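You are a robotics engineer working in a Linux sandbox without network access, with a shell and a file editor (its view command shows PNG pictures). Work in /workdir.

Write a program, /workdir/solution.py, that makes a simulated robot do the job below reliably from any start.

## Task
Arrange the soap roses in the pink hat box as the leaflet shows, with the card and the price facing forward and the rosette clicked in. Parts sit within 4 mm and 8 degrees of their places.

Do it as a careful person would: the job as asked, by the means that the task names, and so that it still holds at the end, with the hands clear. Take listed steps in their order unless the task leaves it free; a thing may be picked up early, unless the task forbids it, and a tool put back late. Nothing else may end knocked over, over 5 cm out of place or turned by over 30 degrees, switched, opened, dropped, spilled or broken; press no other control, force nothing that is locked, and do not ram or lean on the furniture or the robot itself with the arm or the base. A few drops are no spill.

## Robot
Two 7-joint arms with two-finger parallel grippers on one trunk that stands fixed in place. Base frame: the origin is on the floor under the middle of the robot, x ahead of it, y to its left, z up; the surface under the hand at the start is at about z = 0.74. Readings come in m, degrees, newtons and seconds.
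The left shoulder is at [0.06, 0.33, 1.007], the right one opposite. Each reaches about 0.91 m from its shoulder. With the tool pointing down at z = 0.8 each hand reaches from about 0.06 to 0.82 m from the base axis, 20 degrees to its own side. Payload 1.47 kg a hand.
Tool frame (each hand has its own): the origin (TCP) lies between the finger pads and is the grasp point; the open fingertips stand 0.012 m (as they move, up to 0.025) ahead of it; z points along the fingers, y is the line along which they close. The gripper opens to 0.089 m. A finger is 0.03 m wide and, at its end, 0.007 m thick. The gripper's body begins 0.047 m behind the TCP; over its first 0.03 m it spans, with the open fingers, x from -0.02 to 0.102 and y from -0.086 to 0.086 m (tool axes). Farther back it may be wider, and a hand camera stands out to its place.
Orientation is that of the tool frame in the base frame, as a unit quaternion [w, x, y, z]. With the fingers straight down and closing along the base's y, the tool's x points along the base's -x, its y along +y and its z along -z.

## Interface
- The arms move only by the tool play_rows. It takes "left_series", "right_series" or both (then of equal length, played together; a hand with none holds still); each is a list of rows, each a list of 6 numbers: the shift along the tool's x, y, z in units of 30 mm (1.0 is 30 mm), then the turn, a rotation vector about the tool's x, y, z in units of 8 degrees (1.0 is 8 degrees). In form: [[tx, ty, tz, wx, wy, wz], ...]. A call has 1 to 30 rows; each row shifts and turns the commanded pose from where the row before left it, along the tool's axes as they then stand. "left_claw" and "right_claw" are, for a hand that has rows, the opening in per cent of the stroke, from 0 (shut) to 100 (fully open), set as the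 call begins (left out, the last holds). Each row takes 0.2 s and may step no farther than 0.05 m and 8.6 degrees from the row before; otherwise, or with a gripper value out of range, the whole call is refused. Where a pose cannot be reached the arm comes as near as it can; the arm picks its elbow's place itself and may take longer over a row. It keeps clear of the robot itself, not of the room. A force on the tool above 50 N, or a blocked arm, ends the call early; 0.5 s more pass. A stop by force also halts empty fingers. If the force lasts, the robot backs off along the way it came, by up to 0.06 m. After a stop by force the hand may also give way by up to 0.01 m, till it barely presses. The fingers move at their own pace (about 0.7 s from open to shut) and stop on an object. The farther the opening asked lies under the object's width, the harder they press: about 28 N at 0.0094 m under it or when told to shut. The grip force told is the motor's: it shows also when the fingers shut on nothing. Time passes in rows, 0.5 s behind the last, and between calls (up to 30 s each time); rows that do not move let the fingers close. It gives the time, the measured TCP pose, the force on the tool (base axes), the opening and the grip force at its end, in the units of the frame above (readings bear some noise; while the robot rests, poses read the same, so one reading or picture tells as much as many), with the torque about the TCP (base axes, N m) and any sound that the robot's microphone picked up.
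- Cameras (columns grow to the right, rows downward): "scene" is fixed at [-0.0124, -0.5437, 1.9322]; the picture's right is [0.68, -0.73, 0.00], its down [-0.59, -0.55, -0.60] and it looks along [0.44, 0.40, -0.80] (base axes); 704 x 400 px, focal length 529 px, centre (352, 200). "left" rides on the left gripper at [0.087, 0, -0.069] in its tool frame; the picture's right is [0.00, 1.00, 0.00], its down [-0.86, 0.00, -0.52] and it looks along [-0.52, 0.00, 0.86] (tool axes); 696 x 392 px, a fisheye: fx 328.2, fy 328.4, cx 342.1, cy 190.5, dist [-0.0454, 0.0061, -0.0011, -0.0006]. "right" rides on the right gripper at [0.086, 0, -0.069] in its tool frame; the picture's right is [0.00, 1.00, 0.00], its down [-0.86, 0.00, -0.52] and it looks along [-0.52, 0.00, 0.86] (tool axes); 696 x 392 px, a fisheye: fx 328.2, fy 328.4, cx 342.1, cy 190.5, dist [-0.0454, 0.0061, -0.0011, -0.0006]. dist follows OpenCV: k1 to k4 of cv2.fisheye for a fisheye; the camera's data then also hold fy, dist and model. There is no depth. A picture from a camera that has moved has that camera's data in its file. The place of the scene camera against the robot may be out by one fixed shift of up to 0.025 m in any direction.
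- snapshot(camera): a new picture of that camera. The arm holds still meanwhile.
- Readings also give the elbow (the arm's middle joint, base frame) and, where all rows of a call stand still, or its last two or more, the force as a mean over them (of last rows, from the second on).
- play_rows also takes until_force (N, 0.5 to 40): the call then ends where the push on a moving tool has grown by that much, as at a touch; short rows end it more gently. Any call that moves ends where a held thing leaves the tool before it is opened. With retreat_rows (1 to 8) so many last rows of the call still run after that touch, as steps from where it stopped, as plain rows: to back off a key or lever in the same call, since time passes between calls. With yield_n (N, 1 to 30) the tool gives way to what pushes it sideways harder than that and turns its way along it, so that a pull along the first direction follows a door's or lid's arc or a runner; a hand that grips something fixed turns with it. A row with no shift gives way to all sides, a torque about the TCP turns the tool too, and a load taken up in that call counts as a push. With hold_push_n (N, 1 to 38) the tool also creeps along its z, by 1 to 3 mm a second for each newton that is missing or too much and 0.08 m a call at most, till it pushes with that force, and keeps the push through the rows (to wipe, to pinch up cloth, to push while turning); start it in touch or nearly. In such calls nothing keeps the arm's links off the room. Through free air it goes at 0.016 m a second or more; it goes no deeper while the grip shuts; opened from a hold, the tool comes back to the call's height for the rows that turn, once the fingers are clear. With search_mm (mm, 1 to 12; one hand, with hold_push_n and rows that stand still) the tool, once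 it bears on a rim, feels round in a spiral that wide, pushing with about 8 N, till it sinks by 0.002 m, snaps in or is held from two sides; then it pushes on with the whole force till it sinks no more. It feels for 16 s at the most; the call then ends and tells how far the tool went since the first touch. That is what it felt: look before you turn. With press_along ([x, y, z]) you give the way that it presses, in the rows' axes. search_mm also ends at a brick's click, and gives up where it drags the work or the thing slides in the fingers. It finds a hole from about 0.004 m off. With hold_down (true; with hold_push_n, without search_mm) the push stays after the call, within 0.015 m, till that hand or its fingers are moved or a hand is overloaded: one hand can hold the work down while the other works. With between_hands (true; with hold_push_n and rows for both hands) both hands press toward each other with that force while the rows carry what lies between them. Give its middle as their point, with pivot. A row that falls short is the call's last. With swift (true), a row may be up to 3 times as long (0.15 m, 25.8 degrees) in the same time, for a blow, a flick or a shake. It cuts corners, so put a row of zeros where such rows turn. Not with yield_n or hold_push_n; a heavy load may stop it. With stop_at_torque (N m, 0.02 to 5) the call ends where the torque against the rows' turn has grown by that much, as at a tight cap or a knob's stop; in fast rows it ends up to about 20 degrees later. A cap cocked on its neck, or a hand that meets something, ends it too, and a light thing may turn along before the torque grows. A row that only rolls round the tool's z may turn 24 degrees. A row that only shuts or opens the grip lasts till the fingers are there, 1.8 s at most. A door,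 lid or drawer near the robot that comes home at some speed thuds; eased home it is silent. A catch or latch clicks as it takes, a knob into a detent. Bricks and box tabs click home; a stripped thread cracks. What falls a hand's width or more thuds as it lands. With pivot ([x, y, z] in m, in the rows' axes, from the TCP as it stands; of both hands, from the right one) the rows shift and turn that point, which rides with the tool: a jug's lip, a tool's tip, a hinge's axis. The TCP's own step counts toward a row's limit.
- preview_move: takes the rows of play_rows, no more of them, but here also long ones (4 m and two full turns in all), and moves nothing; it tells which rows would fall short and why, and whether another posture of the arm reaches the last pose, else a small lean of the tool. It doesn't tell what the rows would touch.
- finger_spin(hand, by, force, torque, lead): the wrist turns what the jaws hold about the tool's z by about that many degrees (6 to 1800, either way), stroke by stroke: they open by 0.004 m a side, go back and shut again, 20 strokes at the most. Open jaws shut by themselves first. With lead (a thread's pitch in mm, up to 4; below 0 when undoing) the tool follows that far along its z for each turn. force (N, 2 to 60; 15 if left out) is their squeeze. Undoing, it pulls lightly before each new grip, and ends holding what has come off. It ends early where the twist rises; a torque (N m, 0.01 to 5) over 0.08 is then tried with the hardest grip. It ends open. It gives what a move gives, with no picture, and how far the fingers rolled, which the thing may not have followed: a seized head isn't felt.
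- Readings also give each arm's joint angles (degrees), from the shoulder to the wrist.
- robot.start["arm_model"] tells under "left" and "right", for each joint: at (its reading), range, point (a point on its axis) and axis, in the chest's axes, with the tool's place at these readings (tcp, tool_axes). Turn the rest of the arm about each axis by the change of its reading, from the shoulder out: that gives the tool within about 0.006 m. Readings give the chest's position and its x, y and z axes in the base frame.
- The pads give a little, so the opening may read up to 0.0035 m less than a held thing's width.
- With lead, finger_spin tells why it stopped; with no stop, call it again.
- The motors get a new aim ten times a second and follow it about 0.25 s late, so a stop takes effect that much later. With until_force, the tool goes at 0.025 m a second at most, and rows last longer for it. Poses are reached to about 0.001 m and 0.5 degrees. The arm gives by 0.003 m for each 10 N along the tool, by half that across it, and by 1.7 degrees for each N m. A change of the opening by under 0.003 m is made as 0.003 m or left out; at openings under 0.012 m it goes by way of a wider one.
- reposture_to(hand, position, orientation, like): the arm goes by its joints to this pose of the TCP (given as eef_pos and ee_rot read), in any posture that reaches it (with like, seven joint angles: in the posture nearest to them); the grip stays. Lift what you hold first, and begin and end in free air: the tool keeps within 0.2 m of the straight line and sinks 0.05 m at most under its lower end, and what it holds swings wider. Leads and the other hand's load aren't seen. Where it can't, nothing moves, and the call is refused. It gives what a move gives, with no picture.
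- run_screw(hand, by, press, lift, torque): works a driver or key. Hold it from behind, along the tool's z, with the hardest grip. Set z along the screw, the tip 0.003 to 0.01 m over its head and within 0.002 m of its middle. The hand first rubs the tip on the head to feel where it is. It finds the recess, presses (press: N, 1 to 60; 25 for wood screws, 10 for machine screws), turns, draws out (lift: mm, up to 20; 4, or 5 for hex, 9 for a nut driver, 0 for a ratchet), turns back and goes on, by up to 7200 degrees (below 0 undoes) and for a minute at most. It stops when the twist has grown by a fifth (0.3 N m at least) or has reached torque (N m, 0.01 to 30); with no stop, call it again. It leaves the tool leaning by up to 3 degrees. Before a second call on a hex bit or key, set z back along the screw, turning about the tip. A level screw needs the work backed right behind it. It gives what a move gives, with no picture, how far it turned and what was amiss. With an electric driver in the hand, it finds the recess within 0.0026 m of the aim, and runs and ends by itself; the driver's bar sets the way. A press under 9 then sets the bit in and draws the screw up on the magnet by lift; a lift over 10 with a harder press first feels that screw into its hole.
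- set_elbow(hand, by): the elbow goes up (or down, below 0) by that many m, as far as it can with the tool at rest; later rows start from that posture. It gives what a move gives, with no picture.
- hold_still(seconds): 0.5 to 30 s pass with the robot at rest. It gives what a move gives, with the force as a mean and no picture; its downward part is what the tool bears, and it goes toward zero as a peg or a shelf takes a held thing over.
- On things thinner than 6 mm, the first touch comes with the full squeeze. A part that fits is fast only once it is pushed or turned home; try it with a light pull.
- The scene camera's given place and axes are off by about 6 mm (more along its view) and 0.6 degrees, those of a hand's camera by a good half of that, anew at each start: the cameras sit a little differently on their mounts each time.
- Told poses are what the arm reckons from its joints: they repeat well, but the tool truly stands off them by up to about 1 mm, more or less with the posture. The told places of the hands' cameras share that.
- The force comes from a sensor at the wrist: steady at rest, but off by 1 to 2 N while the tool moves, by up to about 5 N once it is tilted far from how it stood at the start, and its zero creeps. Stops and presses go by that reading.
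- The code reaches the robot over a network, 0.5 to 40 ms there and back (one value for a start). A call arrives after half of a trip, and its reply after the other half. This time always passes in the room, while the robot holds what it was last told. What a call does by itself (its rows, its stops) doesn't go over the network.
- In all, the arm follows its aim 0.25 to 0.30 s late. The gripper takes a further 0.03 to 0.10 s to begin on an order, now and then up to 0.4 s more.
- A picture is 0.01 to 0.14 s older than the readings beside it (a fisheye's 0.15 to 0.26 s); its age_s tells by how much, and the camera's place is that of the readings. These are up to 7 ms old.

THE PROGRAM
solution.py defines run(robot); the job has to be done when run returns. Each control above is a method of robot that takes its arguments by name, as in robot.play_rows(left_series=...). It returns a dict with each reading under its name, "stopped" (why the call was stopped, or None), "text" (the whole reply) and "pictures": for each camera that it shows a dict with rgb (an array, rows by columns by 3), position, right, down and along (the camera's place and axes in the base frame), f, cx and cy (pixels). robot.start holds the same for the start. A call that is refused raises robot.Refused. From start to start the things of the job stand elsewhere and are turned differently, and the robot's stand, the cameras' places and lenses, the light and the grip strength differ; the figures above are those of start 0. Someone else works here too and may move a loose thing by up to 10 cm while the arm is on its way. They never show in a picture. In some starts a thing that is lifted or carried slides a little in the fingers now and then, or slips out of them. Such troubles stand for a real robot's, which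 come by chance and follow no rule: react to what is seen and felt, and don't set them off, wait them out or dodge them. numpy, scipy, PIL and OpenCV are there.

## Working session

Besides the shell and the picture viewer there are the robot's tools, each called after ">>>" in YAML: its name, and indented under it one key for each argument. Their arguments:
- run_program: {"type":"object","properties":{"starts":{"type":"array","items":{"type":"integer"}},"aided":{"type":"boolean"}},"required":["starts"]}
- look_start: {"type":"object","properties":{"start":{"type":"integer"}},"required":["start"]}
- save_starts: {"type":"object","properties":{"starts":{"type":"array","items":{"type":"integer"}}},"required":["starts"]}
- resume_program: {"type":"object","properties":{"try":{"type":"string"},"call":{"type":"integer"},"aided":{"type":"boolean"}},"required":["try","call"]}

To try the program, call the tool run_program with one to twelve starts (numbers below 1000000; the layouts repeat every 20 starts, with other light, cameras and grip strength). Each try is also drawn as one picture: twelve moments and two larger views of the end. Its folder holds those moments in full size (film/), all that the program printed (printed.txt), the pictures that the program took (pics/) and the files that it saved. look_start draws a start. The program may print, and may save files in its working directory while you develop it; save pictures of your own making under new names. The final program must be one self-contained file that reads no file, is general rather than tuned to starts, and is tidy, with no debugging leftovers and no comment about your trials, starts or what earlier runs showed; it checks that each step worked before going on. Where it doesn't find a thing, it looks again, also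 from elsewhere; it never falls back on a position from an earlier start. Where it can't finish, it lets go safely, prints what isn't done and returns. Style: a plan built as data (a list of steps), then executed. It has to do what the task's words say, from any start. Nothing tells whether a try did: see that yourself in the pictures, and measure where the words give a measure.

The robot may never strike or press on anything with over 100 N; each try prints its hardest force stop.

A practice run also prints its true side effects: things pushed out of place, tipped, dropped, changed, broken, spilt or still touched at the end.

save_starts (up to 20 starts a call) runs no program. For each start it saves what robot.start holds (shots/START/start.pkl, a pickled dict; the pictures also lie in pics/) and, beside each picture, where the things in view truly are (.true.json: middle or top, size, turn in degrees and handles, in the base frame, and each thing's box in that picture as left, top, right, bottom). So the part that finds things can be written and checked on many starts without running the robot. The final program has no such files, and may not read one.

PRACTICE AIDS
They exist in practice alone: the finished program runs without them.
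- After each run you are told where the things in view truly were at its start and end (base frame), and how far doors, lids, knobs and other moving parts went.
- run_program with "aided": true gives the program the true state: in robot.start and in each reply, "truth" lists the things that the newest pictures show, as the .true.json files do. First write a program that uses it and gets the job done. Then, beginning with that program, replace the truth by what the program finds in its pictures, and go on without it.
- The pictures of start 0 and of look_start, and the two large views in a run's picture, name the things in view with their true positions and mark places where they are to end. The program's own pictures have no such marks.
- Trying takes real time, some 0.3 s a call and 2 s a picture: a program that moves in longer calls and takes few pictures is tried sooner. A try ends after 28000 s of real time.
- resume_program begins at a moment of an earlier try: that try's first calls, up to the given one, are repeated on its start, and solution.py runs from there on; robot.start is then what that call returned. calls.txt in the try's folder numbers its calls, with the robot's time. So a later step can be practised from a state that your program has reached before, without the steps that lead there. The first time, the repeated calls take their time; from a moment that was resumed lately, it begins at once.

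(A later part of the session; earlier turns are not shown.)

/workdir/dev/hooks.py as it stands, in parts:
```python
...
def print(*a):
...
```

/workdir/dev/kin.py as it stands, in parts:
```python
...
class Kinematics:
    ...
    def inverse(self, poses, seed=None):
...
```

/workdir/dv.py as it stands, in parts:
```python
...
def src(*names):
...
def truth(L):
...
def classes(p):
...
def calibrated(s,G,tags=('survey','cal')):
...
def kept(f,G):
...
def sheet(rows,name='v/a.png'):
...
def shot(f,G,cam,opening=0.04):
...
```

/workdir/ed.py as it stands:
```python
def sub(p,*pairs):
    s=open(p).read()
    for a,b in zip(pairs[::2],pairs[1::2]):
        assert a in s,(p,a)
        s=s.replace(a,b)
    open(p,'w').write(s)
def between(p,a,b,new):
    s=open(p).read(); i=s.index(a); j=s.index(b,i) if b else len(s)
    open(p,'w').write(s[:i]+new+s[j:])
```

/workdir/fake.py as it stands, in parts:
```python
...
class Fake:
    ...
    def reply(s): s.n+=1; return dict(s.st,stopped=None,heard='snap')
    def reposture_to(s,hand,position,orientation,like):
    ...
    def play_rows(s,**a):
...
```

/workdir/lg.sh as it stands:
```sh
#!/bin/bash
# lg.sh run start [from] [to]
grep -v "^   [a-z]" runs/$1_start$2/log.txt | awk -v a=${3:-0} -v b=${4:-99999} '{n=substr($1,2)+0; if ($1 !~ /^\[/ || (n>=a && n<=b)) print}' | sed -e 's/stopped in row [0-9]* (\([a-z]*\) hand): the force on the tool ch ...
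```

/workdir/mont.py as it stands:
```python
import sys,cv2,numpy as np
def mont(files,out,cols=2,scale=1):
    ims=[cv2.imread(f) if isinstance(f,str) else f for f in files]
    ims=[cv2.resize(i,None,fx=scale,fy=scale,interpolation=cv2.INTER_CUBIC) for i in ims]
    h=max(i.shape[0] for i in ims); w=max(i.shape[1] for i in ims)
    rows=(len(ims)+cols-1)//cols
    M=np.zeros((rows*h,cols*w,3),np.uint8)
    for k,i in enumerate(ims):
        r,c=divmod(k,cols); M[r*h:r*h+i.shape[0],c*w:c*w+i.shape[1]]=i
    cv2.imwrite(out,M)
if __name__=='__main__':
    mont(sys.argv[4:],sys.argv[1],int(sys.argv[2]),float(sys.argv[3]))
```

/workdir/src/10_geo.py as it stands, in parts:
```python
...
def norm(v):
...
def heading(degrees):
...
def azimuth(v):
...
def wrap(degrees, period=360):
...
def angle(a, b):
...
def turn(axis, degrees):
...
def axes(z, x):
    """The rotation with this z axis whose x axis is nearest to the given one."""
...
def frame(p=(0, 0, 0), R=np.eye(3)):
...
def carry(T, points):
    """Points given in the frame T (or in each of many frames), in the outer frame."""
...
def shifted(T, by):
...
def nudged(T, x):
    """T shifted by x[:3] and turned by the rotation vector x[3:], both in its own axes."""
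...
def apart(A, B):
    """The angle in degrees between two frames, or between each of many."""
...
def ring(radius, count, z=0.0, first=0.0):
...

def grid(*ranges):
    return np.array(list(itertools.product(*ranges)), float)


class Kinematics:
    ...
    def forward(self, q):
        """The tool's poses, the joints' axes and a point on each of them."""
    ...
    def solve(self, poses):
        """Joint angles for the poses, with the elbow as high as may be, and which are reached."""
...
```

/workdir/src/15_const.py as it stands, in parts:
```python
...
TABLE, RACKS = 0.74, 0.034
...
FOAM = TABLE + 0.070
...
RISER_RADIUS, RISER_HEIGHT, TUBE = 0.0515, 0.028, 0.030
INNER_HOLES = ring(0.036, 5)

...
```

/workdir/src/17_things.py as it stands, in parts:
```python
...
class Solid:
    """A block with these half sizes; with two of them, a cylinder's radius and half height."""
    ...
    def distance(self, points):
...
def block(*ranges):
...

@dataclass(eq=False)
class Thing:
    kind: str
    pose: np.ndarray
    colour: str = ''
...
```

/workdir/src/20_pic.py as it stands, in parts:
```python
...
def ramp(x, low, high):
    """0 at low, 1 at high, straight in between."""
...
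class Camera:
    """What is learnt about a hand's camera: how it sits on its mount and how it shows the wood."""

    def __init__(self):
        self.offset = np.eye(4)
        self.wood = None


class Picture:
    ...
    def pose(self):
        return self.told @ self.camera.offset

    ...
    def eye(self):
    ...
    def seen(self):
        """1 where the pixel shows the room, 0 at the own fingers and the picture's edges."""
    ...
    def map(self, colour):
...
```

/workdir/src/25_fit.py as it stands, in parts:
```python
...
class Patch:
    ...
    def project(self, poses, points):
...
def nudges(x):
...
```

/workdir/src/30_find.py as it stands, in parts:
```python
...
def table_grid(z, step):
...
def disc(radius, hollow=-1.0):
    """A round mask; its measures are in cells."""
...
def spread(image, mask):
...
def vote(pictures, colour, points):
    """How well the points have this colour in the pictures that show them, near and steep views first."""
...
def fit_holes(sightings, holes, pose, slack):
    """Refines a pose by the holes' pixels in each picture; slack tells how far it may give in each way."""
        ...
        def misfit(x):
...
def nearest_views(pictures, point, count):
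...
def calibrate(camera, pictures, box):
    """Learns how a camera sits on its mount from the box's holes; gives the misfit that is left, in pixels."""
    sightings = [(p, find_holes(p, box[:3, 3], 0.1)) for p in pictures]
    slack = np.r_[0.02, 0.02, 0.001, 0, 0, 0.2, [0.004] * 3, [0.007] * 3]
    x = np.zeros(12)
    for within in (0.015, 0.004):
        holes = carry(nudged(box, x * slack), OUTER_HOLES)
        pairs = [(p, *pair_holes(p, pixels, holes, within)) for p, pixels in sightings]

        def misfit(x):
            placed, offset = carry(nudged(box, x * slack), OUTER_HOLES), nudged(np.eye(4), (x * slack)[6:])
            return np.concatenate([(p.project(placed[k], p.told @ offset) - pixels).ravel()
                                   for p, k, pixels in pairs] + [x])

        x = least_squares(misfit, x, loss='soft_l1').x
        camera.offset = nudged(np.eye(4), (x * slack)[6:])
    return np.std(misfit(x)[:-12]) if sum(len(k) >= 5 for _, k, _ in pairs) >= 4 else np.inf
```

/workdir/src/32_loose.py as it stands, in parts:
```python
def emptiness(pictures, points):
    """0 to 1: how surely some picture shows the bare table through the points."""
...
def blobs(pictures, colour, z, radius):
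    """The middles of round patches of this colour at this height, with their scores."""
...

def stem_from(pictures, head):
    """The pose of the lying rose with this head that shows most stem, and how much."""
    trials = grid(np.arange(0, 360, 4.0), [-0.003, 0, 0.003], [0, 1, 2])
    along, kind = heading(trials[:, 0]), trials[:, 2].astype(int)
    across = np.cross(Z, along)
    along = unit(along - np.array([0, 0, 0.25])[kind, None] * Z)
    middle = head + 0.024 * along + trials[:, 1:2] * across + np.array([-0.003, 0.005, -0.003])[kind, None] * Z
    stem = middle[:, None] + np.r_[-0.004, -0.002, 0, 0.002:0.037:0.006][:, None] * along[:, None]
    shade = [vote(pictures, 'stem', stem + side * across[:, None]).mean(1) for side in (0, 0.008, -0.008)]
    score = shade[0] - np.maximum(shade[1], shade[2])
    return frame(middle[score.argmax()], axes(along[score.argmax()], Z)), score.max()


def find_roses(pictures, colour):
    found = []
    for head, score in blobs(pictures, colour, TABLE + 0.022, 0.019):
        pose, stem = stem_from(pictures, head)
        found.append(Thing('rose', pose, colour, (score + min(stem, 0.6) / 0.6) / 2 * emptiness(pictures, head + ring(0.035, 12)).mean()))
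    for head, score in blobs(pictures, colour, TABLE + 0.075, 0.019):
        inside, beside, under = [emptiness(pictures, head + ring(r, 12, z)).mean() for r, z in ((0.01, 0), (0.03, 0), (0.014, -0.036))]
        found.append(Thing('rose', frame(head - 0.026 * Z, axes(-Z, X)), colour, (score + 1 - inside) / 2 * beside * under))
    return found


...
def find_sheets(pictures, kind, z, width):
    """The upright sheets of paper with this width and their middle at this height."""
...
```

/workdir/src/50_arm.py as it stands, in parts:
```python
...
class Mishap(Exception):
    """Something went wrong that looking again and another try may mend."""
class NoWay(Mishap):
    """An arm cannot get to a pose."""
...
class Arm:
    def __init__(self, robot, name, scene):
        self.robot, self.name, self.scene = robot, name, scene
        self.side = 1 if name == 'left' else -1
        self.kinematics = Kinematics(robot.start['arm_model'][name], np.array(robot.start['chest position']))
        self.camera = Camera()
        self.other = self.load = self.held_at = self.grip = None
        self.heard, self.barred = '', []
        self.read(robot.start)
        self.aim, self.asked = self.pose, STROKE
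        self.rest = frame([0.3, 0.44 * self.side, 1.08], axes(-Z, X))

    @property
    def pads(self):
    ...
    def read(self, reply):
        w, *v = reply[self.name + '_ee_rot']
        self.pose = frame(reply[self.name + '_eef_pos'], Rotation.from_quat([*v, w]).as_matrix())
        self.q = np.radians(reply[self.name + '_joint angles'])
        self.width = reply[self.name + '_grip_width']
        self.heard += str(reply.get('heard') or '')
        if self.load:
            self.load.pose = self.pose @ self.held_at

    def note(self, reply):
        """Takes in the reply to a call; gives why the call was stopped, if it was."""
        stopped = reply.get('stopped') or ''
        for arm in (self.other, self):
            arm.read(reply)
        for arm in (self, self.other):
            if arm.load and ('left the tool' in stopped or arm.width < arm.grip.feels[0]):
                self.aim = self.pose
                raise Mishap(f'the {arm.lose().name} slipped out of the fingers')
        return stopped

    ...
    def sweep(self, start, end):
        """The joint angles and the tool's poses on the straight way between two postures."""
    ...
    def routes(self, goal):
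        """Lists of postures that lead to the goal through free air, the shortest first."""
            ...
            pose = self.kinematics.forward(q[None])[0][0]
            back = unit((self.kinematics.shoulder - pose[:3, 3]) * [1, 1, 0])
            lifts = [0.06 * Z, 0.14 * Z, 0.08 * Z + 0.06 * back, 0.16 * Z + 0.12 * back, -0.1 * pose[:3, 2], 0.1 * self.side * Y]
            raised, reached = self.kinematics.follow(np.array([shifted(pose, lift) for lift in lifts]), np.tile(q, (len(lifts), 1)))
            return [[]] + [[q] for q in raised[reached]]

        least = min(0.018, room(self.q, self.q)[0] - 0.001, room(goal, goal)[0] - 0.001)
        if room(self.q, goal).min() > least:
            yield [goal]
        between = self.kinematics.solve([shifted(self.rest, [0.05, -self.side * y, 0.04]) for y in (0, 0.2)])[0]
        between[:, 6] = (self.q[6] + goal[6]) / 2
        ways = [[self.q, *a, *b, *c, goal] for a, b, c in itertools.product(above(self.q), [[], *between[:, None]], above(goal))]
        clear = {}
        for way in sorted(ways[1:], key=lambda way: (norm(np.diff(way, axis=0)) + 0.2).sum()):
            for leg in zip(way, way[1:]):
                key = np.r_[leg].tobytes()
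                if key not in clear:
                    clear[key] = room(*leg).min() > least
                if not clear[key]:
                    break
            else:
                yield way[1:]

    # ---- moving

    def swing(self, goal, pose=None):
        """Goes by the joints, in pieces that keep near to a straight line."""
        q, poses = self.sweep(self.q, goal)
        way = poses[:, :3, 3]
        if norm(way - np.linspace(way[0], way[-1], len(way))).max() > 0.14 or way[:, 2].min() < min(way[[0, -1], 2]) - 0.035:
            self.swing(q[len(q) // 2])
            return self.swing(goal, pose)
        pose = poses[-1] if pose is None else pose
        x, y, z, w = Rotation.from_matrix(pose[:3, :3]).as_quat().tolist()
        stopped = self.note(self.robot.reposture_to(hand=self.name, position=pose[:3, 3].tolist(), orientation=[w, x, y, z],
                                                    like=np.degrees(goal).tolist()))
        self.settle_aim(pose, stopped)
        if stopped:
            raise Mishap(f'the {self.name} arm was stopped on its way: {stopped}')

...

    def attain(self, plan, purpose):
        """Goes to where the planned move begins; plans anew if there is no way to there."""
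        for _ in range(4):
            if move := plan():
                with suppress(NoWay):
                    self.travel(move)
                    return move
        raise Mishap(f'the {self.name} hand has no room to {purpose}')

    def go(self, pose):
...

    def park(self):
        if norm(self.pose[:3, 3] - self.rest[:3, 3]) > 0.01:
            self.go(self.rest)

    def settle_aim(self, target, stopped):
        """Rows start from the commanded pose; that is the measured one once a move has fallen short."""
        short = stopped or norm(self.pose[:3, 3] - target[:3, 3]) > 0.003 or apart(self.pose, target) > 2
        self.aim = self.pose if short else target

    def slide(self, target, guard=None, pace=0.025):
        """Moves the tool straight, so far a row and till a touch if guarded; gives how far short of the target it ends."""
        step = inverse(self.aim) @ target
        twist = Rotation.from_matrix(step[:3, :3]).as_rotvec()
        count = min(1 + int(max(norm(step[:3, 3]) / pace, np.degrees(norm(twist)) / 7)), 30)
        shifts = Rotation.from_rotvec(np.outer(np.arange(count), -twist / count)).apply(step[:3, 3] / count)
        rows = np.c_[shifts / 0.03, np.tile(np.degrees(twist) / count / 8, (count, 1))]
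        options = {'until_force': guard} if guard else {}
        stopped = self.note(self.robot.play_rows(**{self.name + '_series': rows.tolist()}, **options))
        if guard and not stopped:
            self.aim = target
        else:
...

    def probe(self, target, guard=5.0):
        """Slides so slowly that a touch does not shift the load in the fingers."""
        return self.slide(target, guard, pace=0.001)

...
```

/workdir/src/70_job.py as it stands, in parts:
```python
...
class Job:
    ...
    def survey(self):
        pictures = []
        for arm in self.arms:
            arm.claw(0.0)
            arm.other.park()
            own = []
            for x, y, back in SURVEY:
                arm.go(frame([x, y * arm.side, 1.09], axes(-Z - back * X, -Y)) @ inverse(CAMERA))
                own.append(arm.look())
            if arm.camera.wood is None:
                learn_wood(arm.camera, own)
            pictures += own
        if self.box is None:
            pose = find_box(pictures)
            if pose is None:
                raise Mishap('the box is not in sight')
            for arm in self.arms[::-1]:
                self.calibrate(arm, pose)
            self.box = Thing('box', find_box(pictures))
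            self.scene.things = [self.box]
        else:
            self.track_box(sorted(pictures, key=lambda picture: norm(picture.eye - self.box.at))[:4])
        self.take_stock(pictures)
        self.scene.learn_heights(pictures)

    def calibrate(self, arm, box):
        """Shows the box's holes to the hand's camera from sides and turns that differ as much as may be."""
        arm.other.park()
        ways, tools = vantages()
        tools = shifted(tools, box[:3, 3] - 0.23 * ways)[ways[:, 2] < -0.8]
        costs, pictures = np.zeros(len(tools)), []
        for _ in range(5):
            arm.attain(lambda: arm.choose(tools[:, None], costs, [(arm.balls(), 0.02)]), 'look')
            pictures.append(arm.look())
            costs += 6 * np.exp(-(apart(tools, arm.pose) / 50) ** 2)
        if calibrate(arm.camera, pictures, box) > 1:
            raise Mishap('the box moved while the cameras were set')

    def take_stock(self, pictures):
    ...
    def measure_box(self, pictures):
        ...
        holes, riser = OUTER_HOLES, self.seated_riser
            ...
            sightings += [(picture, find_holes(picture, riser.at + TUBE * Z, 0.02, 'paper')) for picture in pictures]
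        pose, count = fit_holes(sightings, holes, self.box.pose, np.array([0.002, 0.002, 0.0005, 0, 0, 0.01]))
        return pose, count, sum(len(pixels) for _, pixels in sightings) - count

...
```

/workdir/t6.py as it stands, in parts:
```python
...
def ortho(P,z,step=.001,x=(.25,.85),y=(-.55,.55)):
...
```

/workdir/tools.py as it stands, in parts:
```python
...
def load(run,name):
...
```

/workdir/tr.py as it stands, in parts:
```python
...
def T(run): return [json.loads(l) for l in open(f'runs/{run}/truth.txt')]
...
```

```bash
cd /workdir && cp -r src src_v23
python - <<'E'
from ed import *
sub('src/15_const.py','INNER_HOLES = ring(0.036, 5)','INNER_HOLES = ring(0.037, 5)')
sub('src/20_pic.py',
'''    """What is learnt about a hand's camera: how it sits on its mount and how it shows the wood."""

    def __init__(self):
        self.offset = np.eye(4)
''','''    """What is learnt about a hand's camera: how it sits on its mount, how far its arm's readings are off, how it shows the wood."""

    def __init__(self):
        self.offset, self.shift = np.eye(4), np.zeros(3)
''',
'return self.told @ self.camera.offset','return shifted(self.told, self.camera.shift) @ self.camera.offset',
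'''    'dark':''','''    'white': lambda l, r, b: ramp(b - r, 0.07, 0.16) * ramp(r + b, 0.34, 0.24) * ramp(r + b, -0.16, -0.08) * ramp(l, -1.3, -1.0),
    'dark':''')
sub('src/30_find.py',
'''    """Learns how a camera sits on its mount from the box's holes; gives the misfit that is left, in pixels."""''',
'''    """Learns how a camera sits on its mount from the box's holes; gives where it sees the box, if the pictures agree."""''',
'slack = np.r_[0.02, 0.02, 0.001, 0, 0, 0.2, [0.004] * 3, [0.007] * 3]','slack = np.r_[0.02, 0.02, 0.003, 0, 0, 0.2, [0.008] * 3, [0.015] * 3]',
'''    return np.std(misfit(x)[:-12]) if sum(len(k) >= 5 for _, k, _ in pairs) >= 4 else np.inf''',
'''    agree = sum(len(k) >= 5 for _, k, _ in pairs) >= 4 and np.std(misfit(x)[:-12]) < 1
    return nudged(box, x * slack)[:3, 3] if agree else None''')
sub('src/50_arm.py',
"self.pose = frame(reply[self.name + '_eef_pos'], Rotation","self.pose = frame(reply[self.name + '_eef_pos'] + self.camera.shift, Rotation",
"        self.width = reply[self.name + '_grip_width']\n","        self.width, self.force = reply[self.name + '_grip_width'], np.array(reply[self.name + '_wrist_force'])\n",
'''        self.rest = frame([0.3, 0.44 * self.side, 1.08], axes(-Z, X))
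''','''        self.rest = frame([0.3, 0.44 * self.side, 1.08], axes(-Z, X))
        self.rest_q = self.kinematics.solve(self.rest)[0][0]
''',
'''    def note(self, reply):''','''    def correct(self, shift):
        """From now on this much is added to the arm's told positions."""
        self.camera.shift = shift
        self.pose, self.aim = shifted(self.pose, shift), shifted(self.aim, shift)

    def note(self, reply):''')
between('src/50_arm.py','    def swing(self, goal','    def attain(','''    def play(self, poses, guard=None):
        """Takes the tool through the poses, a row each and till a touch if guarded; gives why it was stopped, if it was."""
        for part in np.array_split(poses, -(-len(poses) // 30)):
            steps = inverse(np.r_[[self.aim], part[:-1]]) @ part
            rows = np.c_[steps[:, :3, 3] / 0.03, np.degrees(Rotation.from_matrix(steps[:, :3, :3]).as_rotvec()) / 8]
            options = {'until_force': guard} if guard else {}
            stopped = self.note(self.robot.play_rows(**{self.name + '_series': rows.tolist()}, **options))
            # Rows start from the commanded pose. The measured one stands for it, unless the tool may be pressing on something.
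            self.aim = part[-1] if guard and not stopped else self.pose
            if stopped:
                break
        return stopped

    def swing(self, start, goal, pose=None):
        """Takes the tool along the way that it has when the joints go straight from one posture to the other."""
        q, poses = self.sweep(start, goal)
        rows = np.maximum(norm(np.diff(poses[:, :3, 3], axis=0)) / 0.04, apart(poses[1:], poses[:-1]) / 7)
        rows = np.r_[0, np.cumsum(rows + 1e-6)]
        shares = np.interp(np.linspace(0, rows[-1], 2 + int(rows[-1]))[1:], rows, np.linspace(0, 1, len(q)))
        poses = self.kinematics.forward(start + shares[:, None] * (goal - start))[0]
        poses[-1] = poses[-1] if pose is None else pose
        if stopped := self.play(poses):
            raise Mishap(f'the {self.name} arm was stopped on its way: {stopped}')
        return norm(self.pose[:3, 3] - poses[-1, :3, 3]) < 0.005 and apart(self.pose, poses[-1]) < 3

    def travel(self, move):
        """Takes the tool through free air to where the move begins."""
        pose = move.poses[0]
        if norm(pose[:3, 3] - self.aim[:3, 3]) < 0.025 and apart(pose, self.aim) < 15 and abs(move.q[6] - self.q[6]) < 1:
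            self.slide(pose)
            return
        way = next(self.routes(move.q), None)
        if not way or not all(self.swing(start, q, pose if q is way[-1] else None) for start, q in zip([self.q, *way], way)):
            self.barred.append(pose)
            raise NoWay(f'the {self.name} arm found no free way')

''')
between('src/50_arm.py','    def park(self):','    def probe(','''    def park(self):
        """Takes the tool out of the way and brings the elbow back to its usual place."""
        if norm(self.pose[:3, 3] - self.rest[:3, 3]) > 0.01:
            self.go(self.rest)
        if np.abs(self.q - self.rest_q)[2:].max() > 0.3 and not self.load:
            x, y, z, w = Rotation.from_matrix(self.rest[:3, :3]).as_quat().tolist()
            with suppress(self.robot.Refused):
                self.note(self.robot.reposture_to(hand=self.name, position=self.rest[:3, 3].tolist(), orientation=[w, x, y, z],
                                                  like=np.degrees(self.rest_q).tolist()))
                self.aim = self.pose

    def slide(self, target, guard=None, pace=0.025):
        """Moves the tool straight, so far a row and till a touch if guarded; gives how far short of the target it ends."""
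        step = inverse(self.aim) @ target
        step = np.r_[step[:3, 3], Rotation.from_matrix(step[:3, :3]).as_rotvec()]
        count = min(1 + int(max(norm(step[:3]) / pace, np.degrees(norm(step[3:])) / 7)), 30)
        self.play(self.aim @ nudges(np.linspace(0, 1, count + 1)[1:, None] * step), guard)
        return norm(self.pose[:3, 3] - target[:3, 3])

''')
sub('src/70_job.py',
'''            for arm in self.arms[::-1]:
                self.calibrate(arm, pose)
            self.box''','''            seen = np.array([self.calibrate(arm, pose) for arm in self.arms[::-1]])
            if norm(seen[0] - seen[1]) > 0.006:
                raise Mishap('the box moved while the cameras were set')
            for arm, at in zip(self.arms[::-1], seen):
                arm.correct(np.r_[seen.mean(0)[:2], FOAM] - at)
            self.box''',
'''        if calibrate(arm.camera, pictures, box) > 1:
            raise Mishap('the box moved while the cameras were set')
''','''        if (seen := calibrate(arm.camera, pictures, box)) is None:
            raise Mishap('the box moved while the cameras were set')
        return seen
''',
'''        pose, count = fit_holes(sightings, holes, self.box.pose, np.array([0.002, 0.002, 0.0005, 0, 0, 0.01]))''',
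'''        level = shifted(self.box.pose, (FOAM - self.box.at[2]) * Z)
        pose, count = fit_holes(sightings, holes, level, np.array([0.002, 0.002, 0.0003, 0, 0, 0.005]))''')
E
grep -n "routes" src/*.py
```

```text
src/50_arm.py:168:    def routes(self, goal):
src/50_arm.py:233:        way = next(self.routes(move.q), None)
```

```bash
cd /workdir && python - <<'E'
from ed import *
sub('src/50_arm.py','''        self.camera.shift = shift
        self.pose, self.aim = shifted(self.pose, shift), shifted(self.aim, shift)
''','''        self.aim = self.pose = shifted(self.pose, shift - self.camera.shift)
        self.camera.shift = shift
''',
'''    def routes(self, goal):
        """Lists of postures that lead to the goal through free air, the shortest first."""''','''    def route(self, goal):
        """The shortest list of postures that leads to the goal through free air."""''',
'            yield [goal]\n','            return [goal]\n',
'''            else:
                yield way[1:]
''','''            else:
                return way[1:]
        return None
''','way = next(self.routes(move.q), None)','way = self.route(move.q)')
sub('src/20_pic.py',"    'dark':","    'hole': lambda l, r, b: ramp(cv2.morphologyEx(l, cv2.MORPH_BLACKHAT, disc(7)), 0.25, 0.7) * ramp(r, -0.2, -0.1),\n    'dark':")
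sub('src/17_things.py','''

@dataclass(eq=False)
class Thing:''','''
# The two wooden boards that the parts come on: their holes as seen from above, and their bodies.
PLATE = block((-0.131, 0.131), (-0.1, 0.1), (0, 0.008))
RACK_ROWS, RACK_HOLES = 0.0673 * np.array([1.5, 0.5, -0.5, -1.5]), 0.0673 * np.array([-1, 0, 1])
RACK_BARS = [block((x - 0.0155, x + 0.0155), (-0.093, 0.093), (0, RACKS)) for x in RACK_ROWS]
HOLDERS = np.array([[0.030, -0.065, 0], [-0.035, -0.062, 0], [-0.094, -0.061, 0]])
BOARDS = [(grid(RACK_ROWS, RACK_HOLES, [0]), [PLATE, *RACK_BARS]),
          (np.r_[grid(RACK_ROWS[:1], RACK_HOLES, [0]), HOLDERS],
           [PLATE, RACK_BARS[0], *[Solid(frame(at + RACKS / 2 * Z), (0.009, y, RACKS / 2)) for at, y in zip(HOLDERS, (0.009, 0.02, 0.009))]])]


@dataclass(eq=False)
class Thing:''')
s=open('src/32_loose.py').read()
s+='''

def find_boards(pictures, standing):
    """The bodies of the wooden boards, found by their holes and by the things that stand in them."""
    step = 0.002
    points = table_grid(TABLE + RACKS - 0.002, step)
    spots = cv2.dilate(vote(pictures, 'hole', points).astype(np.float32), disc(1))
    for thing in standing:
        spots = np.maximum(spots, ramp(norm((points - thing.at)[..., :2]), 0.01, 0.003))
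    bodies = []
    for holes, parts in BOARDS:
        turns = [turn(Z, degrees) for degrees in range(-15, 16)]
        scores = np.array([sum(np.roll(spots, -cell, (0, 1)) for cell in np.round((holes @ R.T)[:, :2] / step).astype(int)) for R in turns])
        k, i, j = np.unravel_index(scores.argmax(), scores.shape)
        if scores.max() > 0.4 * len(holes):
            pose = frame(np.r_[points[i, j, :2], TABLE], turns[k])
            bodies += [Solid(pose @ part.pose, part.half) for part in parts]
            spots = spots * (bodies[-len(parts)].distance(points) > RACKS)
    return bodies
'''
open('src/32_loose.py','w').write(s)
E
cat > t8.py <<'E'
from dv import *
import time,sys
exec(src().replace("        if scores.max() > 0.4","        print('   %.2f'%(scores.max()/len(holes)),points[i,j,:2].round(3),k-15,end='')\n        if scores.max() > 0.4"))
from t6 import ortho
ims=[]
for s in range(20,40):
    L,P,box,ris=calibrated(s,globals(),('survey',))
    st=[Thing('rose',frame(t['centre'])) for t in truth(L) if 'rose' in t['name'] and t.get('tilt',90)<20]+[max(find_sheets(P,k,TABLE+z,w),key=lambda t:t.score) for k,z,w in (('card',.105,.056),('price',.065,.042))]
    t0=time.time(); print(s,end=''); B=find_boards(P,st); print(' %.1fs'%(time.time()-t0))
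    if s%4==0 or s==39:
        im=np.ascontiguousarray(ortho(P,.772,.0014,(.35,.8),(-.5,.5)))
        for b in B:
            c=carry(b.pose,np.array([[1,1,0],[1,-1,0],[-1,-1,0],[-1,1,0]])*b.half); cv2.polylines(im,[np.round(np.c_[(.5-c[:,1])/.0014,(.8-c[:,0])/.0014]*16).astype(np.int32)],True,(255,255,0),1,cv2.LINE_AA,4)
        ims.append(im)
sheet([ims[k:k+2] for k in range(0,6,2)])
E
python t8.py
```

```text
20   0.95 [0.596 0.272] -1   0.88 [ 0.606 -0.212] 0 0.7s
21   0.86 [0.598 0.274] 1   0.81 [ 0.608 -0.232] 1 0.6s
22   0.93 [0.598 0.224] 0   0.85 [ 0.598 -0.268] 0 0.5s
23   0.93 [0.598 0.274] 0   0.84 [ 0.596 -0.22 ] 1 0.7s
24   0.89 [0.598 0.276] 0   0.88 [ 0.598 -0.214] -1 0.6s
25   0.91 [0.598 0.224] 0   0.83 [ 0.598 -0.266] 0 0.6s
26   0.87 [0.598 0.226] 0   0.76 [ 0.61  -0.248] 3 0.6s
27   0.92 [0.592 0.264] 0   0.75 [ 0.514 -0.178] 2 0.6s
28   0.88 [0.6   0.274] 0   0.75 [ 0.596 -0.202] 0 0.7s
29   0.90 [0.598 0.226] 0   0.85 [ 0.59  -0.258] -3 0.6s
30   0.91 [0.594 0.264] -3   0.87 [ 0.596 -0.216] 0 0.7s
31   0.89 [0.6   0.276] 0   0.88 [ 0.598 -0.216] 1 0.7s
32   0.77 [0.598 0.324] 0   0.73 [ 0.596 -0.168] 1 0.6s
33   0.93 [0.598 0.274] 0   0.92 [ 0.598 -0.216] 0 0.6s
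34   0.93 [0.598 0.274] 0   0.83 [ 0.592 -0.208] 0 0.7s
35   0.91 [0.598 0.274] 0   0.87 [ 0.598 -0.216] 0 0.6s
36   0.93 [0.6   0.274] 0   0.88 [ 0.616 -0.238] 1 0.7s
37   0.94 [0.6   0.276] 0   0.87 [ 0.596 -0.256] -4 0.7s
38   0.91 [0.6   0.224] 0   0.89 [ 0.6   -0.266] 0 0.7s
39   0.93 [0.598 0.274] 0   0.91 [ 0.586 -0.202] -4 0.7s
```

View /workdir/v/a.png

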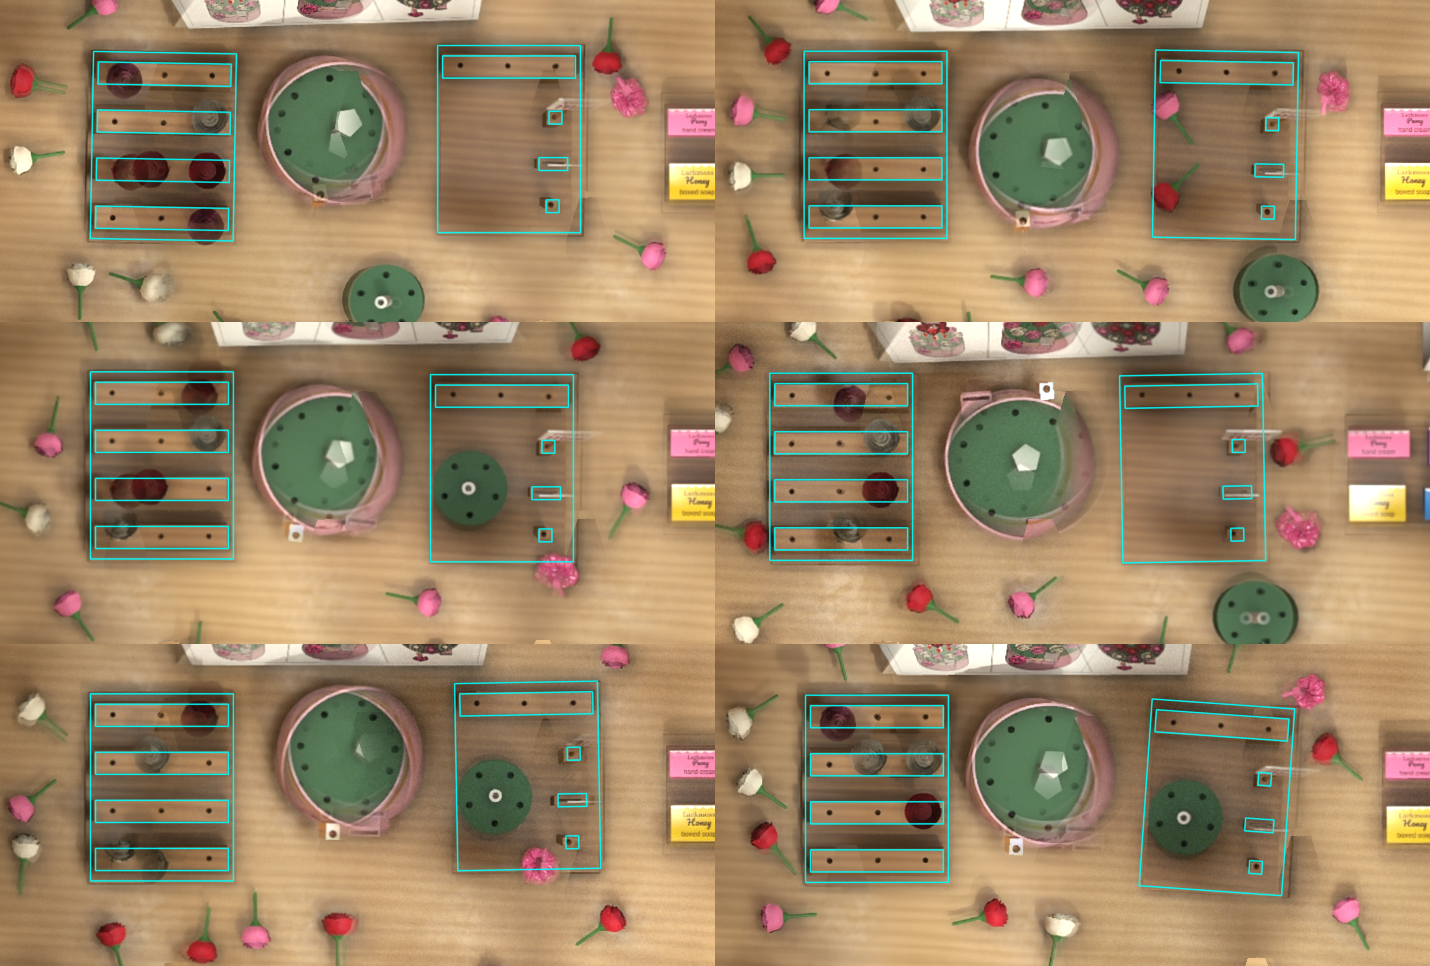

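```bash
cd /workdir && python - <<'E'
from ed import *
sub('src/10_geo.py','''def grid(*ranges):''','''def sphere(count):
    """Directions spread evenly all round."""
    z = np.linspace(-1, 1, count + 2)[1:-1]
    return np.sqrt(1 - z ** 2)[:, None] * heading(137.508 * np.arange(count)) + z[:, None] * Z


def grid(*ranges):''')
between('src/32_loose.py','def stem_from(','    for head, score in blobs(pictures, colour, TABLE + 0.075','''def head_near(pictures, colour, guess):
    """The middle of a rose's head near the guess, at whatever height, and how well the pictures agree on it."""
    steps = np.arange(-0.021, 0.022, 0.003)
    points = grid(guess[0] + steps, guess[1] + steps, TABLE + np.arange(0.016, 0.1, 0.003))
    score = 0
    for picture in pictures:
        radius, shade = 0.018 * picture.focal[0] / norm(guess - picture.eye), picture.map(colour)
        score = score + picture.read(spread(shade, disc(0.9 * radius)) - 0.6 * spread(shade, disc(1.4 * radius, 1.1 * radius)), points)
    return points[score.argmax()], score.max() / len(pictures)


def stem_from(pictures, head):
    """The pose of the rose with this head that shows most stem, and how much."""
    ways = sphere(5000)
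    ways = ways[head[2] + 0.062 * ways[:, 2] > TABLE]
    stems = head + np.r_[0.022:0.063:0.004, 0.069, 0.074][:, None] * ways[:, None]
    score = 0
    for picture in pictures:
        shade = picture.map('stem')
        ridges = picture.read(cv2.GaussianBlur(shade, (0, 0), 1.0) - cv2.morphologyEx(shade, cv2.MORPH_OPEN, disc(10)), stems)
        score = score + (ridges[:, :-2].mean(1) - 0.15 * ridges[:, -2:].mean(1)) / len(pictures)
    way = ways[score.argmax()]
    return frame(head + 0.0235 * way, axes(way, Z + 1e-3 * X)), score.max()


def lying_rose(pictures, colour, guess):
    head, roundness = head_near(pictures, colour, guess)
    pose, stem = stem_from(pictures, head)
    return Thing('rose', pose, colour, np.sqrt(max(roundness, 0) * ramp(stem, 0.05, 0.5)))


def find_roses(pictures, colour):
    guesses = []
    for head, _ in blobs(pictures, colour, TABLE + 0.022, 0.019) + blobs(pictures, colour, TABLE + 0.05, 0.019):
        if all(norm((head - other)[:2]) > 0.015 for other in guesses):
            guesses.append(head)
    found = [lying_rose(views, colour, head) for head in guesses if len(views := nearest_views(pictures, head, 4)) > 1]
''')
E
cat > t9.py <<'E'
from dv import *
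import time,sys
exec(src())
E=[]
for s in map(int,sys.argv[1:]):
    L,P,box,ris=calibrated(s,globals(),('survey',)); t0=time.time()
    TT=[t for t in truth(L) if 'rose' in t['name']]; line=[];fp=[]
    for c in ('cream','pink','red'):
        F=sorted(find_roses(P,c),key=lambda t:-t.score); used=[]
        for f in F:
            t=min([t for t in TT if c in t['name']],key=lambda t:norm(f.at-t['centre'])); d=norm(f.at-t['centre'])
            if d<.012 and (t.get('tilt',90)<20)==bool(f.upright):
                if t in used: continue
                used.append(t)
                if not f.upright:
                    a=wrap(azimuth(f.pose[:3,2])-t['yaw']-90); e=90-angle(f.pose[:3,2],-Z)-(90-t.get('tilt',90)); E.append((d*1000,a,e,f.score))
                    if d>.005 or abs(a)>7 or abs(e)>12 or f.score<.5: line.append('%s d%.1f a%.0f e%.0f s%.2f %s'%(c,d*1000,a,e,f.score,f.at.round(2)))
            elif f.score>.25: fp.append('%s%s %.2f %s d%.0f'%(c,'^'*bool(f.upright),f.score,f.at.round(2),d*1000))
        line+=['MISS %s %s'%(c,t['centre']) for t in TT if c in t['name'] and t not in used]
    print(s,'%.0fs'%(time.time()-t0),line,'\n    FP',fp,flush=True)
E=np.array(E); print(np.sqrt((E[:,:3]**2).mean(0)),np.percentile(E[:,3],[0,5,50]))
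E
python t9.py 20 21 22 23
```

```text
20 10s ['cream d3.7 a-179 e-0 s0.89 [0.41 0.3  0.76]'] 
    FP ['cream 0.58 [0.92 0.41 0.77] d343', 'cream 0.58 [0.9  0.41 0.8 ] d327', 'cream 0.53 [0.9  0.41 0.82] d322', 'cream 0.46 [0.85 0.38 0.77] d272', 'cream 0.44 [ 0.96 -0.02  0.78] d402', 'cream 0.42 [ 0.38 -0.06  0.78] d244', 'cream 0.42 [0.93 0.09 0.81] d322', 'cream 0.41 [0.92 0.1  0.82] d312', 'cream 0.40 [0.92 0.23 0.78] d291', 'cream^ 0.31 [0.41 0.34 0.79] d46', 'cream 0.31 [0.96 0.04 0.76] d371', 'cream^ 0.30 [ 0.76 -0.53  0.79] d742', 'cream^ 0.27 [ 0.71 -0.54  0.79] d748', 'cream^ 0.25 [ 0.87 -0.53  0.79] d771', 'pink^ 0.35 [ 0.35 -0.24  0.79] d67', 'pink 0.31 [0.7  0.36 0.82] d37', 'red 0.98 [ 0.73 -0.35  0.76] d581', 'red 0.49 [0.55 0.36 0.82] d36', 'red 0.37 [0.96 0.57 0.76] d303']
21 10s ['cream d7.3 a2 e-0 s0.93 [0.37 0.26 0.76]', 'cream d6.6 a4 e4 s0.93 [0.4  0.02 0.76]', 'pink d5.1 a-0 e4 s0.94 [0.36 0.16 0.76]'] 
    FP ['cream 0.54 [0.91 0.4  0.81] d126', 'cream 0.54 [0.93 0.4  0.77] d137', 'cream 0.42 [ 0.63 -0.18  0.77] d303', 'cream 0.38 [ 0.56 -0.19  0.78] d263', 'cream 0.32 [ 0.66 -0.23  0.78] d366', 'cream 0.30 [ 0.57 -0.27  0.78] d342', 'cream^ 0.27 [0.78 0.39 0.79] d38', 'cream 0.26 [0.94 0.18 0.76] d276', 'cream^ 0.26 [0.37 0.22 0.79] d58', 'cream^ 0.25 [0.95 0.29 0.79] d196', 'pink^ 0.26 [0.36 0.22 0.79] d64', 'red 0.34 [0.95 0.55 0.78] d424', 'red 0.33 [0.95 0.55 0.78] d423']
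22 11s ['cream d5.0 a19 e-2 s0.94 [0.38 0.37 0.75]', 'pink d2.9 a-176 e4 s0.97 [0.55 0.38 0.76]', 'pink d5.3 a1 e0 s0.95 [0.38 0.15 0.76]'] 
    FP ['cream 0.69 [0.92 0.35 0.77] d240', 'cream 0.48 [ 0.33 -0.19  0.77] d460', 'cream^ 0.44 [0.35 0.51 0.79] d146', 'cream 0.42 [0.92 0.03 0.83] d310', 'cream 0.41 [ 0.56 -0.32  0.77] d479', 'cream^ 0.31 [ 0.88 -0.57  0.79] d768', 'cream 0.30 [ 0.78 -0.24  0.76] d425', 'cream 0.27 [0.62 0.24 0.82] d40', 'cream 0.27 [0.94 0.2  0.78] d308', 'cream^ 0.26 [0.4  0.56 0.79] d192', 'cream^ 0.25 [ 0.78 -0.25  0.79] d435', 'cream^ 0.25 [0.3  0.5  0.79] d153', 'pink^ 0.31 [ 0.79 -0.27  0.79] d35']
23 10s [] 
    FP ['cream 0.63 [0.9 0.4 0.8] d120', 'cream 0.55 [0.92 0.41 0.76] d137', 'cream 0.35 [ 0.55 -0.17  0.78] d385', 'cream 0.35 [ 0.81 -0.18  0.83] d425', 'cream 0.33 [0.93 0.08 0.83] d325', 'cream 0.33 [0.93 0.22 0.79] d217', 'cream 0.32 [ 0.58 -0.26  0.79] d472', 'cream^ 0.31 [ 0.55 -0.28  0.79] d488', 'cream^ 0.28 [ 0.76 -0.53  0.79] d749', 'cream^ 0.27 [ 0.87 -0.53  0.79] d777', 'cream 0.27 [0.89 0.33 0.8 ] d119', 'cream^ 0.26 [ 0.71 -0.54  0.79] d754', 'cream 0.25 [0.93 0.09 0.81] d316', 'red 0.92 [ 0.81 -0.27  0.76] d486', 'red 0.37 [0.96 0.56 0.76] d444']
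[ 3.9525 42.6376  3.6381] [0.7907 0.8858 0.9554]
```

```bash
cd /workdir && python - <<'E'
from ed import *
sub('src/32_loose.py',"np.sqrt(max(roundness, 0) * ramp(stem, 0.05, 0.5)))","max(roundness, 0) * ramp(stem, 0.05, 0.5) * free)",
"    pose, stem = stem_from(pictures, head)\n","    pose, stem = stem_from(pictures, head)\n    free = 0.5 + 0.5 * emptiness(pictures, head + ring(0.035, 12)).mean()\n")
sub('t9.py',"E.append((d*1000,a,e,f.score))","a=wrap(a,180); E.append((d*1000,a,e,f.score,*(1000*(t['centre']-f.at)@f.pose[:3,:3])))","if d>.005 or abs(a)>7","if d>.006 or abs(a)>7","elif f.score>.25","elif f.score>.35 and not (c=='red' and f.score>.7)","                if not f.upright:","                if f.upright: U.append(f.score)\n                else:","E=[]","E=[];U=[]","[0,5,50]))","[0,5,50]),E[:,4:].mean(0),E[:,4:].std(0),np.percentile(U,[0,5,50]))")
E
(python t9.py 20 21 22 23 24 25 26 27 28 29 > a.txt &  python t9.py 30 31 32 33 34 35 36 37 38 39 > b.txt; wait); cat a.txt b.txt | grep -v "FP \[\]" | cut -c1-260
```

```text
20 11s [] 
21 10s ['cream d7.3 a2 e-0 s0.86 [0.37 0.26 0.76]', 'cream d6.6 a4 e4 s0.84 [0.4  0.02 0.76]'] 
22 11s ['cream d5.0 a19 e-2 s0.87 [0.38 0.37 0.75]'] 
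    FP ['cream^ 0.44 [0.35 0.51 0.79] d146']
23 10s [] 
24 10s [] 
25 11s ['cream d2.9 a-47 e3 s0.76 [0.43 0.28 0.75]', 'red d8.3 a0 e3 s0.82 [0.38 0.22 0.77]'] 
    FP ['cream^ 0.38 [0.35 0.52 0.79] d255']
26 10s [] 
27 10s [] 
    FP ['cream 0.46 [0.78 0.25 0.76] d170', 'red 0.59 [ 0.84 -0.24  0.76] d508']
28 11s ['MISS pink [0.315, -0.091, 0.759]', 'MISS red [0.338, 0.228, 0.759]'] 
    FP ['cream^ 0.35 [0.78 0.23 0.79] d56', 'pink 0.91 [ 0.32 -0.1   0.77] d14']
29 12s ['cream d6.1 a-0 e3 s0.85 [0.69 0.38 0.76]', 'pink d6.2 a-4 e4 s0.69 [0.8  0.21 0.76]'] 
    FP ['cream^ 0.36 [ 0.88 -0.57  0.79] d766']
[3.6096 5.4582 4.1547] [0.6082 0.7385 0.8867] [-1.1115 -0.0482  2.1232] [1.7108 1.5264 1.4235] [0.7487 0.8616 0.9362]
30 10s [] 
    FP ['pink^ 0.51 [0.34 0.26 0.79] d43']
31 11s [] 
32 10s ['MISS red [0.283, 0.255, 0.759]'] 
33 11s [] 
34 11s [] 
35 11s ['pink d2.5 a21 e-2 s0.77 [0.39 0.44 0.75]'] 
36 10s ['pink d6.8 a3 e9 s0.90 [ 0.32 -0.18  0.76]', 'pink d6.8 a2 e16 s0.48 [0.86 0.3  0.76]'] 
37 10s ['MISS cream [0.308, 0.213, 0.759]'] 
38 11s ['cream d5.6 a-7 e11 s0.32 [0.35 0.25 0.76]'] 
    FP ['cream^ 0.37 [ 0.88 -0.57  0.79] d673', 'red 0.62 [ 0.82 -0.33  0.76] d504']
39 11s ['red d6.5 a-2 e8 s0.58 [0.27 0.12 0.76]'] 
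[3.8059 2.852  4.6344] [0.3181 0.7256 0.8925] [-1.0248  0.245   1.9892] [2.067  1.5138 1.6892] [0.7681 0.8581 0.9349]
```

```bash
cd /workdir && python - <<'E'
from ed import *
sub('src/32_loose.py',"    return points[score.argmax()], score.max() / len(pictures)","    best = np.argmax(score - 0.08 * ramp(np.abs(points[:, 2] - TABLE - 0.02), 0, 0.02))\n    return points[best], score[best] / len(pictures)",
"if len(views := nearest_views(pictures, head, 4)) > 1]","if (views := nearest_views(pictures, head, 4))]","head + 0.0235 * way","head + 0.025 * way")
E
python t9.py 28 32 37 38 39 36 | grep -v "FP \[\]" | cut -c1-260; ls runs/023_start54/pics | awk 'NR%2==1' | sed -n '1,3p;120,150p' | tr '\n' ' '; ./lg.sh 023 54 660 720 | head -20; grep -n snapshot runs/023_start54/calls.txt | awk -F: '$1>660 && $1<730' | tr '\n' ' '
```

```text
28 11s ['MISS pink [0.315, -0.091, 0.759]', 'red d3.2 a-8 e-6 s0.91 [0.34 0.23 0.76]'] 
    FP ['cream^ 0.35 [0.78 0.23 0.79] d56', 'pink 0.91 [ 0.32 -0.09  0.77] d14']
32 10s ['red d0.9 a-2 e2 s0.31 [0.28 0.26 0.76]'] 
37 11s [] 
38 11s ['cream d3.5 a-5 e4 s0.31 [0.34 0.25 0.76]'] 
    FP ['cream^ 0.37 [ 0.88 -0.57  0.79] d673', 'red 0.62 [ 0.82 -0.33  0.76] d504']
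39 11s [] 
36 10s ['pink d6.3 a3 e9 s0.90 [ 0.32 -0.17  0.76]', 'pink d4.8 a2 e11 s0.48 [0.86 0.3  0.76]'] 
[3.2931 2.0565 4.0872] [0.3056 0.6018 0.8852] [-0.8368  0.2881  0.5201] [1.9807 1.6572 1.7666] [0.8534 0.8783 0.9376]
000_left.json 000_right.json 000_scene.json 1433_left.json 1438_left.json 143_left.json 1441_right.json 1448_right.json 1454_left.json 1458_left.json 1467_right.json 147_left.json 1480_left.json 1484_right.json 1491_right.json 1494_right.json 1498_right.json 1508_left.json 1511_left.json 1514_left.json 1517_left.json 1520_left.json 1524_left.json 1529_right.json 1532_right.json 1535_right.json 1538_right.json 1541_right.json 1544_right.json 1550_left.json 1554_left.json 1563_right.json 1574_left.json 1577_right.json [664 947s 980r] fit fit_0664_36.jpg pink at [0.6817 0.452 0.7602] moved [ 1.2 -0.5 0.3] [4.5 1.1 0. ] match [[0.84, 0.86], [0.88, 0.9]] true-est pink soap rose [ 0.3 1. -1.2]
[667 952s 984r] claw left 0.0 0.0048
[669 956s 987r] stop: reposture_to stopped (left hand): the held thing left the tool; the commanded pose is now the measured one None [-0.7, 4.7, -1.1] [-1.3, 1.5, 1.2]
[669 956s 987r] !! pink rose in outer hole 1: the pink rose slipped out of the fingers
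[706 992s 1023r] box (23, 0) [ 0.1 0.3 -0.5] -0.03
[706 992s 1023r] TRACK True [0.6237 0.0848 0.8086] 171.5
[706 992s 1027r] STOCK 
[706 992s 1029r] PLAN rose cream [-0.08 0. ] (([ 0.71 , -0.0878, 0.7532]), 'lying', 'right', 'stem', 0.016, (4.1))
[713 1006s 1040r] fit fit_0713_37.jpg cream at [ 0.7108 -0.0874 0.7586] moved [ 5.2 0.9 -1.5] [ 3.8 -2.1 -0. ] match [[0.95, 0.96], [0.96, 0.99]] true-est cream soap rose [-0.8 0.4 -2.6]
[715 1010s 1043r] stop: play_rows touch None [0.4, 0.1, 0.5] [0.2, 0.0, 0.7]
[715 1010s 1043r] slide right 4 to [ 0.6938 -0.0679 0.7727] short 26.2 ang 0.3
[716 1011s 1044r] stop: play_rows touch None [0.1, 0.0, 0.5] [-0.3, 0.1, 1.1]
[716 1011s 1044r] slide right 4 to [ 0.6938 -0.0679 0.7727] short 26.3 ang 0.3
[717 1012s 1045r] !! cream rose in outer hole 6: the fingers met something at the cream rose
661:661 947.3 s snapshot 669:669 959.2 s snapshot 672:672 961.7 s snapshot 675:675 964.2 s snapshot 678:678 966.9 s snapshot 681:681 970.4 s snapshot 684:684 972.7 s snapshot 688:688 978.1 s snapshot 691:691 980.6 s snapshot 694:694 983.3 s snapshot 697:697 986.1 s snapshot 700:700 989.6 s snapshot 703:703 991.9 s snapshot 706:706 1002.3 s snapshot 710:710 1006.3 s snapshot 719:719 1020.2 s snapshot 722:722 1022.7 s snapshot 725:725 1026.0 s snapshot 728:728 1028.7 s snapshot 
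```

```bash
cd /workdir && cat > t10.py <<'E'
from dv import *
import sys,json,re
from tr import T
exec(src())
def cams(run):
    C={}
    for f in sorted(glob.glob(f'runs/{run}/fit_*.pkl'))[:12]:
        for p in kept(f,globals())[0]:
            C[tuple(p.camera.offset[:3,3].round(6))]=p
    out={}
    for p in C.values():
        for h in ('left','right'):
            d=json.load(open(f'runs/{run}/pics/000_{h}.json'))
            if np.allclose(p.centre,[d['cx'],d['cy']],atol=.01) and np.allclose(p.focal[0],d['f'],atol=.01): out[h]=p.camera
    return out
def surveys(run):
    F=sorted([f for f in glob.glob(f'runs/{run}/pics/*.png') if 'scene' not in f],key=lambda f:int(os.path.basename(f).split('_')[0])); C=cams(run); out=[]
    hi=[abs(json.load(open(f[:-4]+'.json'))['position'][2]-1.09)<.004 for f in F]; k=0
    while k<len(F)-11:
        if all(hi[k:k+12]): out.append([shot(f,globals(),C[f.split('_')[-1][:-4]],0.0) for f in F[k:k+12]]); out[-1][0].name=F[k]; k+=12
        else: k+=1
    return out
if __name__=='__main__':
  for run in sys.argv[1:]:
    S=surveys(run); print(run,[os.path.basename(s[0].name) for s in S]); P=S[-1]; tr=T(run)
    print(' truth',{(t['name'][:4],tuple(t['centre']),t['yaw'],t['tilt']) for c,_,th in tr[-400:] for t in th if 'rose' in t['name'] and t['tilt']>20 and t['centre'][2]<.8 and not any(norm(np.array(t['centre'])-u['centre'])<.003 for u in tr[30][2])})
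    for c in ('cream','pink','red'): print([(c,t.at.round(3),round(azimuth(t.pose[:3,2])-90),round(angle(t.pose[:3,2],-Z)),round(float(t.score),2)) for t in find_roses(P,c) if t.score>.3 and not t.upright])
E
python t10.py 023_start54 2>&1 | cut -c1-700
```

```text
023_start54 ['006_left.png', '325_left.png', '440_left.png', '623_left.png', '676_left.png', '728_left.png', '779_left.png', '831_left.png', '884_left.png', '1109_left.png', '1160_left.png', '1208_left.png', '1259_left.png', '1508_left.png']
 truth {('pink', (0.727, -0.011, 0.781), -37.0, 180), ('red ', (0.425, 0.063, 0.753), 50.0, 75), ('red ', (0.383, -0.285, 0.759), -165.0, 90), ('crea', (0.711, -0.087, 0.756), -137.0, 82), ('red ', (0.35, -0.218, 0.756), -128.0, 82), ('red ', (0.424, 0.062, 0.753), 51.0, 75)}
[('cream', array([ 0.709, -0.086,  0.758]), 39, 74, 0.55), ('cream', array([ 0.709, -0.084,  0.756]), 45, 77, 0.52)]
[]
[('red', array([ 0.347, -0.214,  0.758]), -136, 80, 0.88)]
```

```bash
cd /workdir && python - <<'E'
from t10 import *
P=surveys('023_start54')[-1]; h=np.array([.727,-.011,.758]); V=nearest_views(P,h,6); r=[[],[]]
for p in V:
    c=p.project(h).astype(int)+100
    for k,im in enumerate((bgr(p.rgb),classes(p))): r[k].append(cv2.resize(cv2.copyMakeBorder(im,100,100,100,100,0)[c[1]-60:c[1]+60,c[0]-60:c[0]+60],None,fx=2,fy=2))
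sheet(r); t=lying_rose(V[:4],'pink',h); print(t.at,t.pose[:3,2],t.score,head_near(V[:4],'pink',h),stem_from(V[:4],h)[1],[(a.round(3),round(float(b),2)) for a,b in blobs(P,'pink',.762,.019)])
E
```

```text
[ 0.7232 -0.0076  0.7808] [-0.03    0.1378  0.99  ] 0.25945568 (array([ 0.724, -0.011,  0.756]), np.float32(0.38025478)) 0.35903847 [(array([ 0.626, -0.444,  0.762]), 0.74), (array([ 0.622, -0.504,  0.762]), 0.72), (array([ 0.614, -0.552,  0.762]), 0.52), (array([ 0.946, -0.128,  0.762]), 0.44), (array([ 0.722, -0.012,  0.762]), 0.42), (array([0.914, 0.   , 0.762]), 0.38), (array([ 0.622, -0.62 ,  0.762]), 0.36), (array([ 0.918, -0.072,  0.762]), 0.34)]
```

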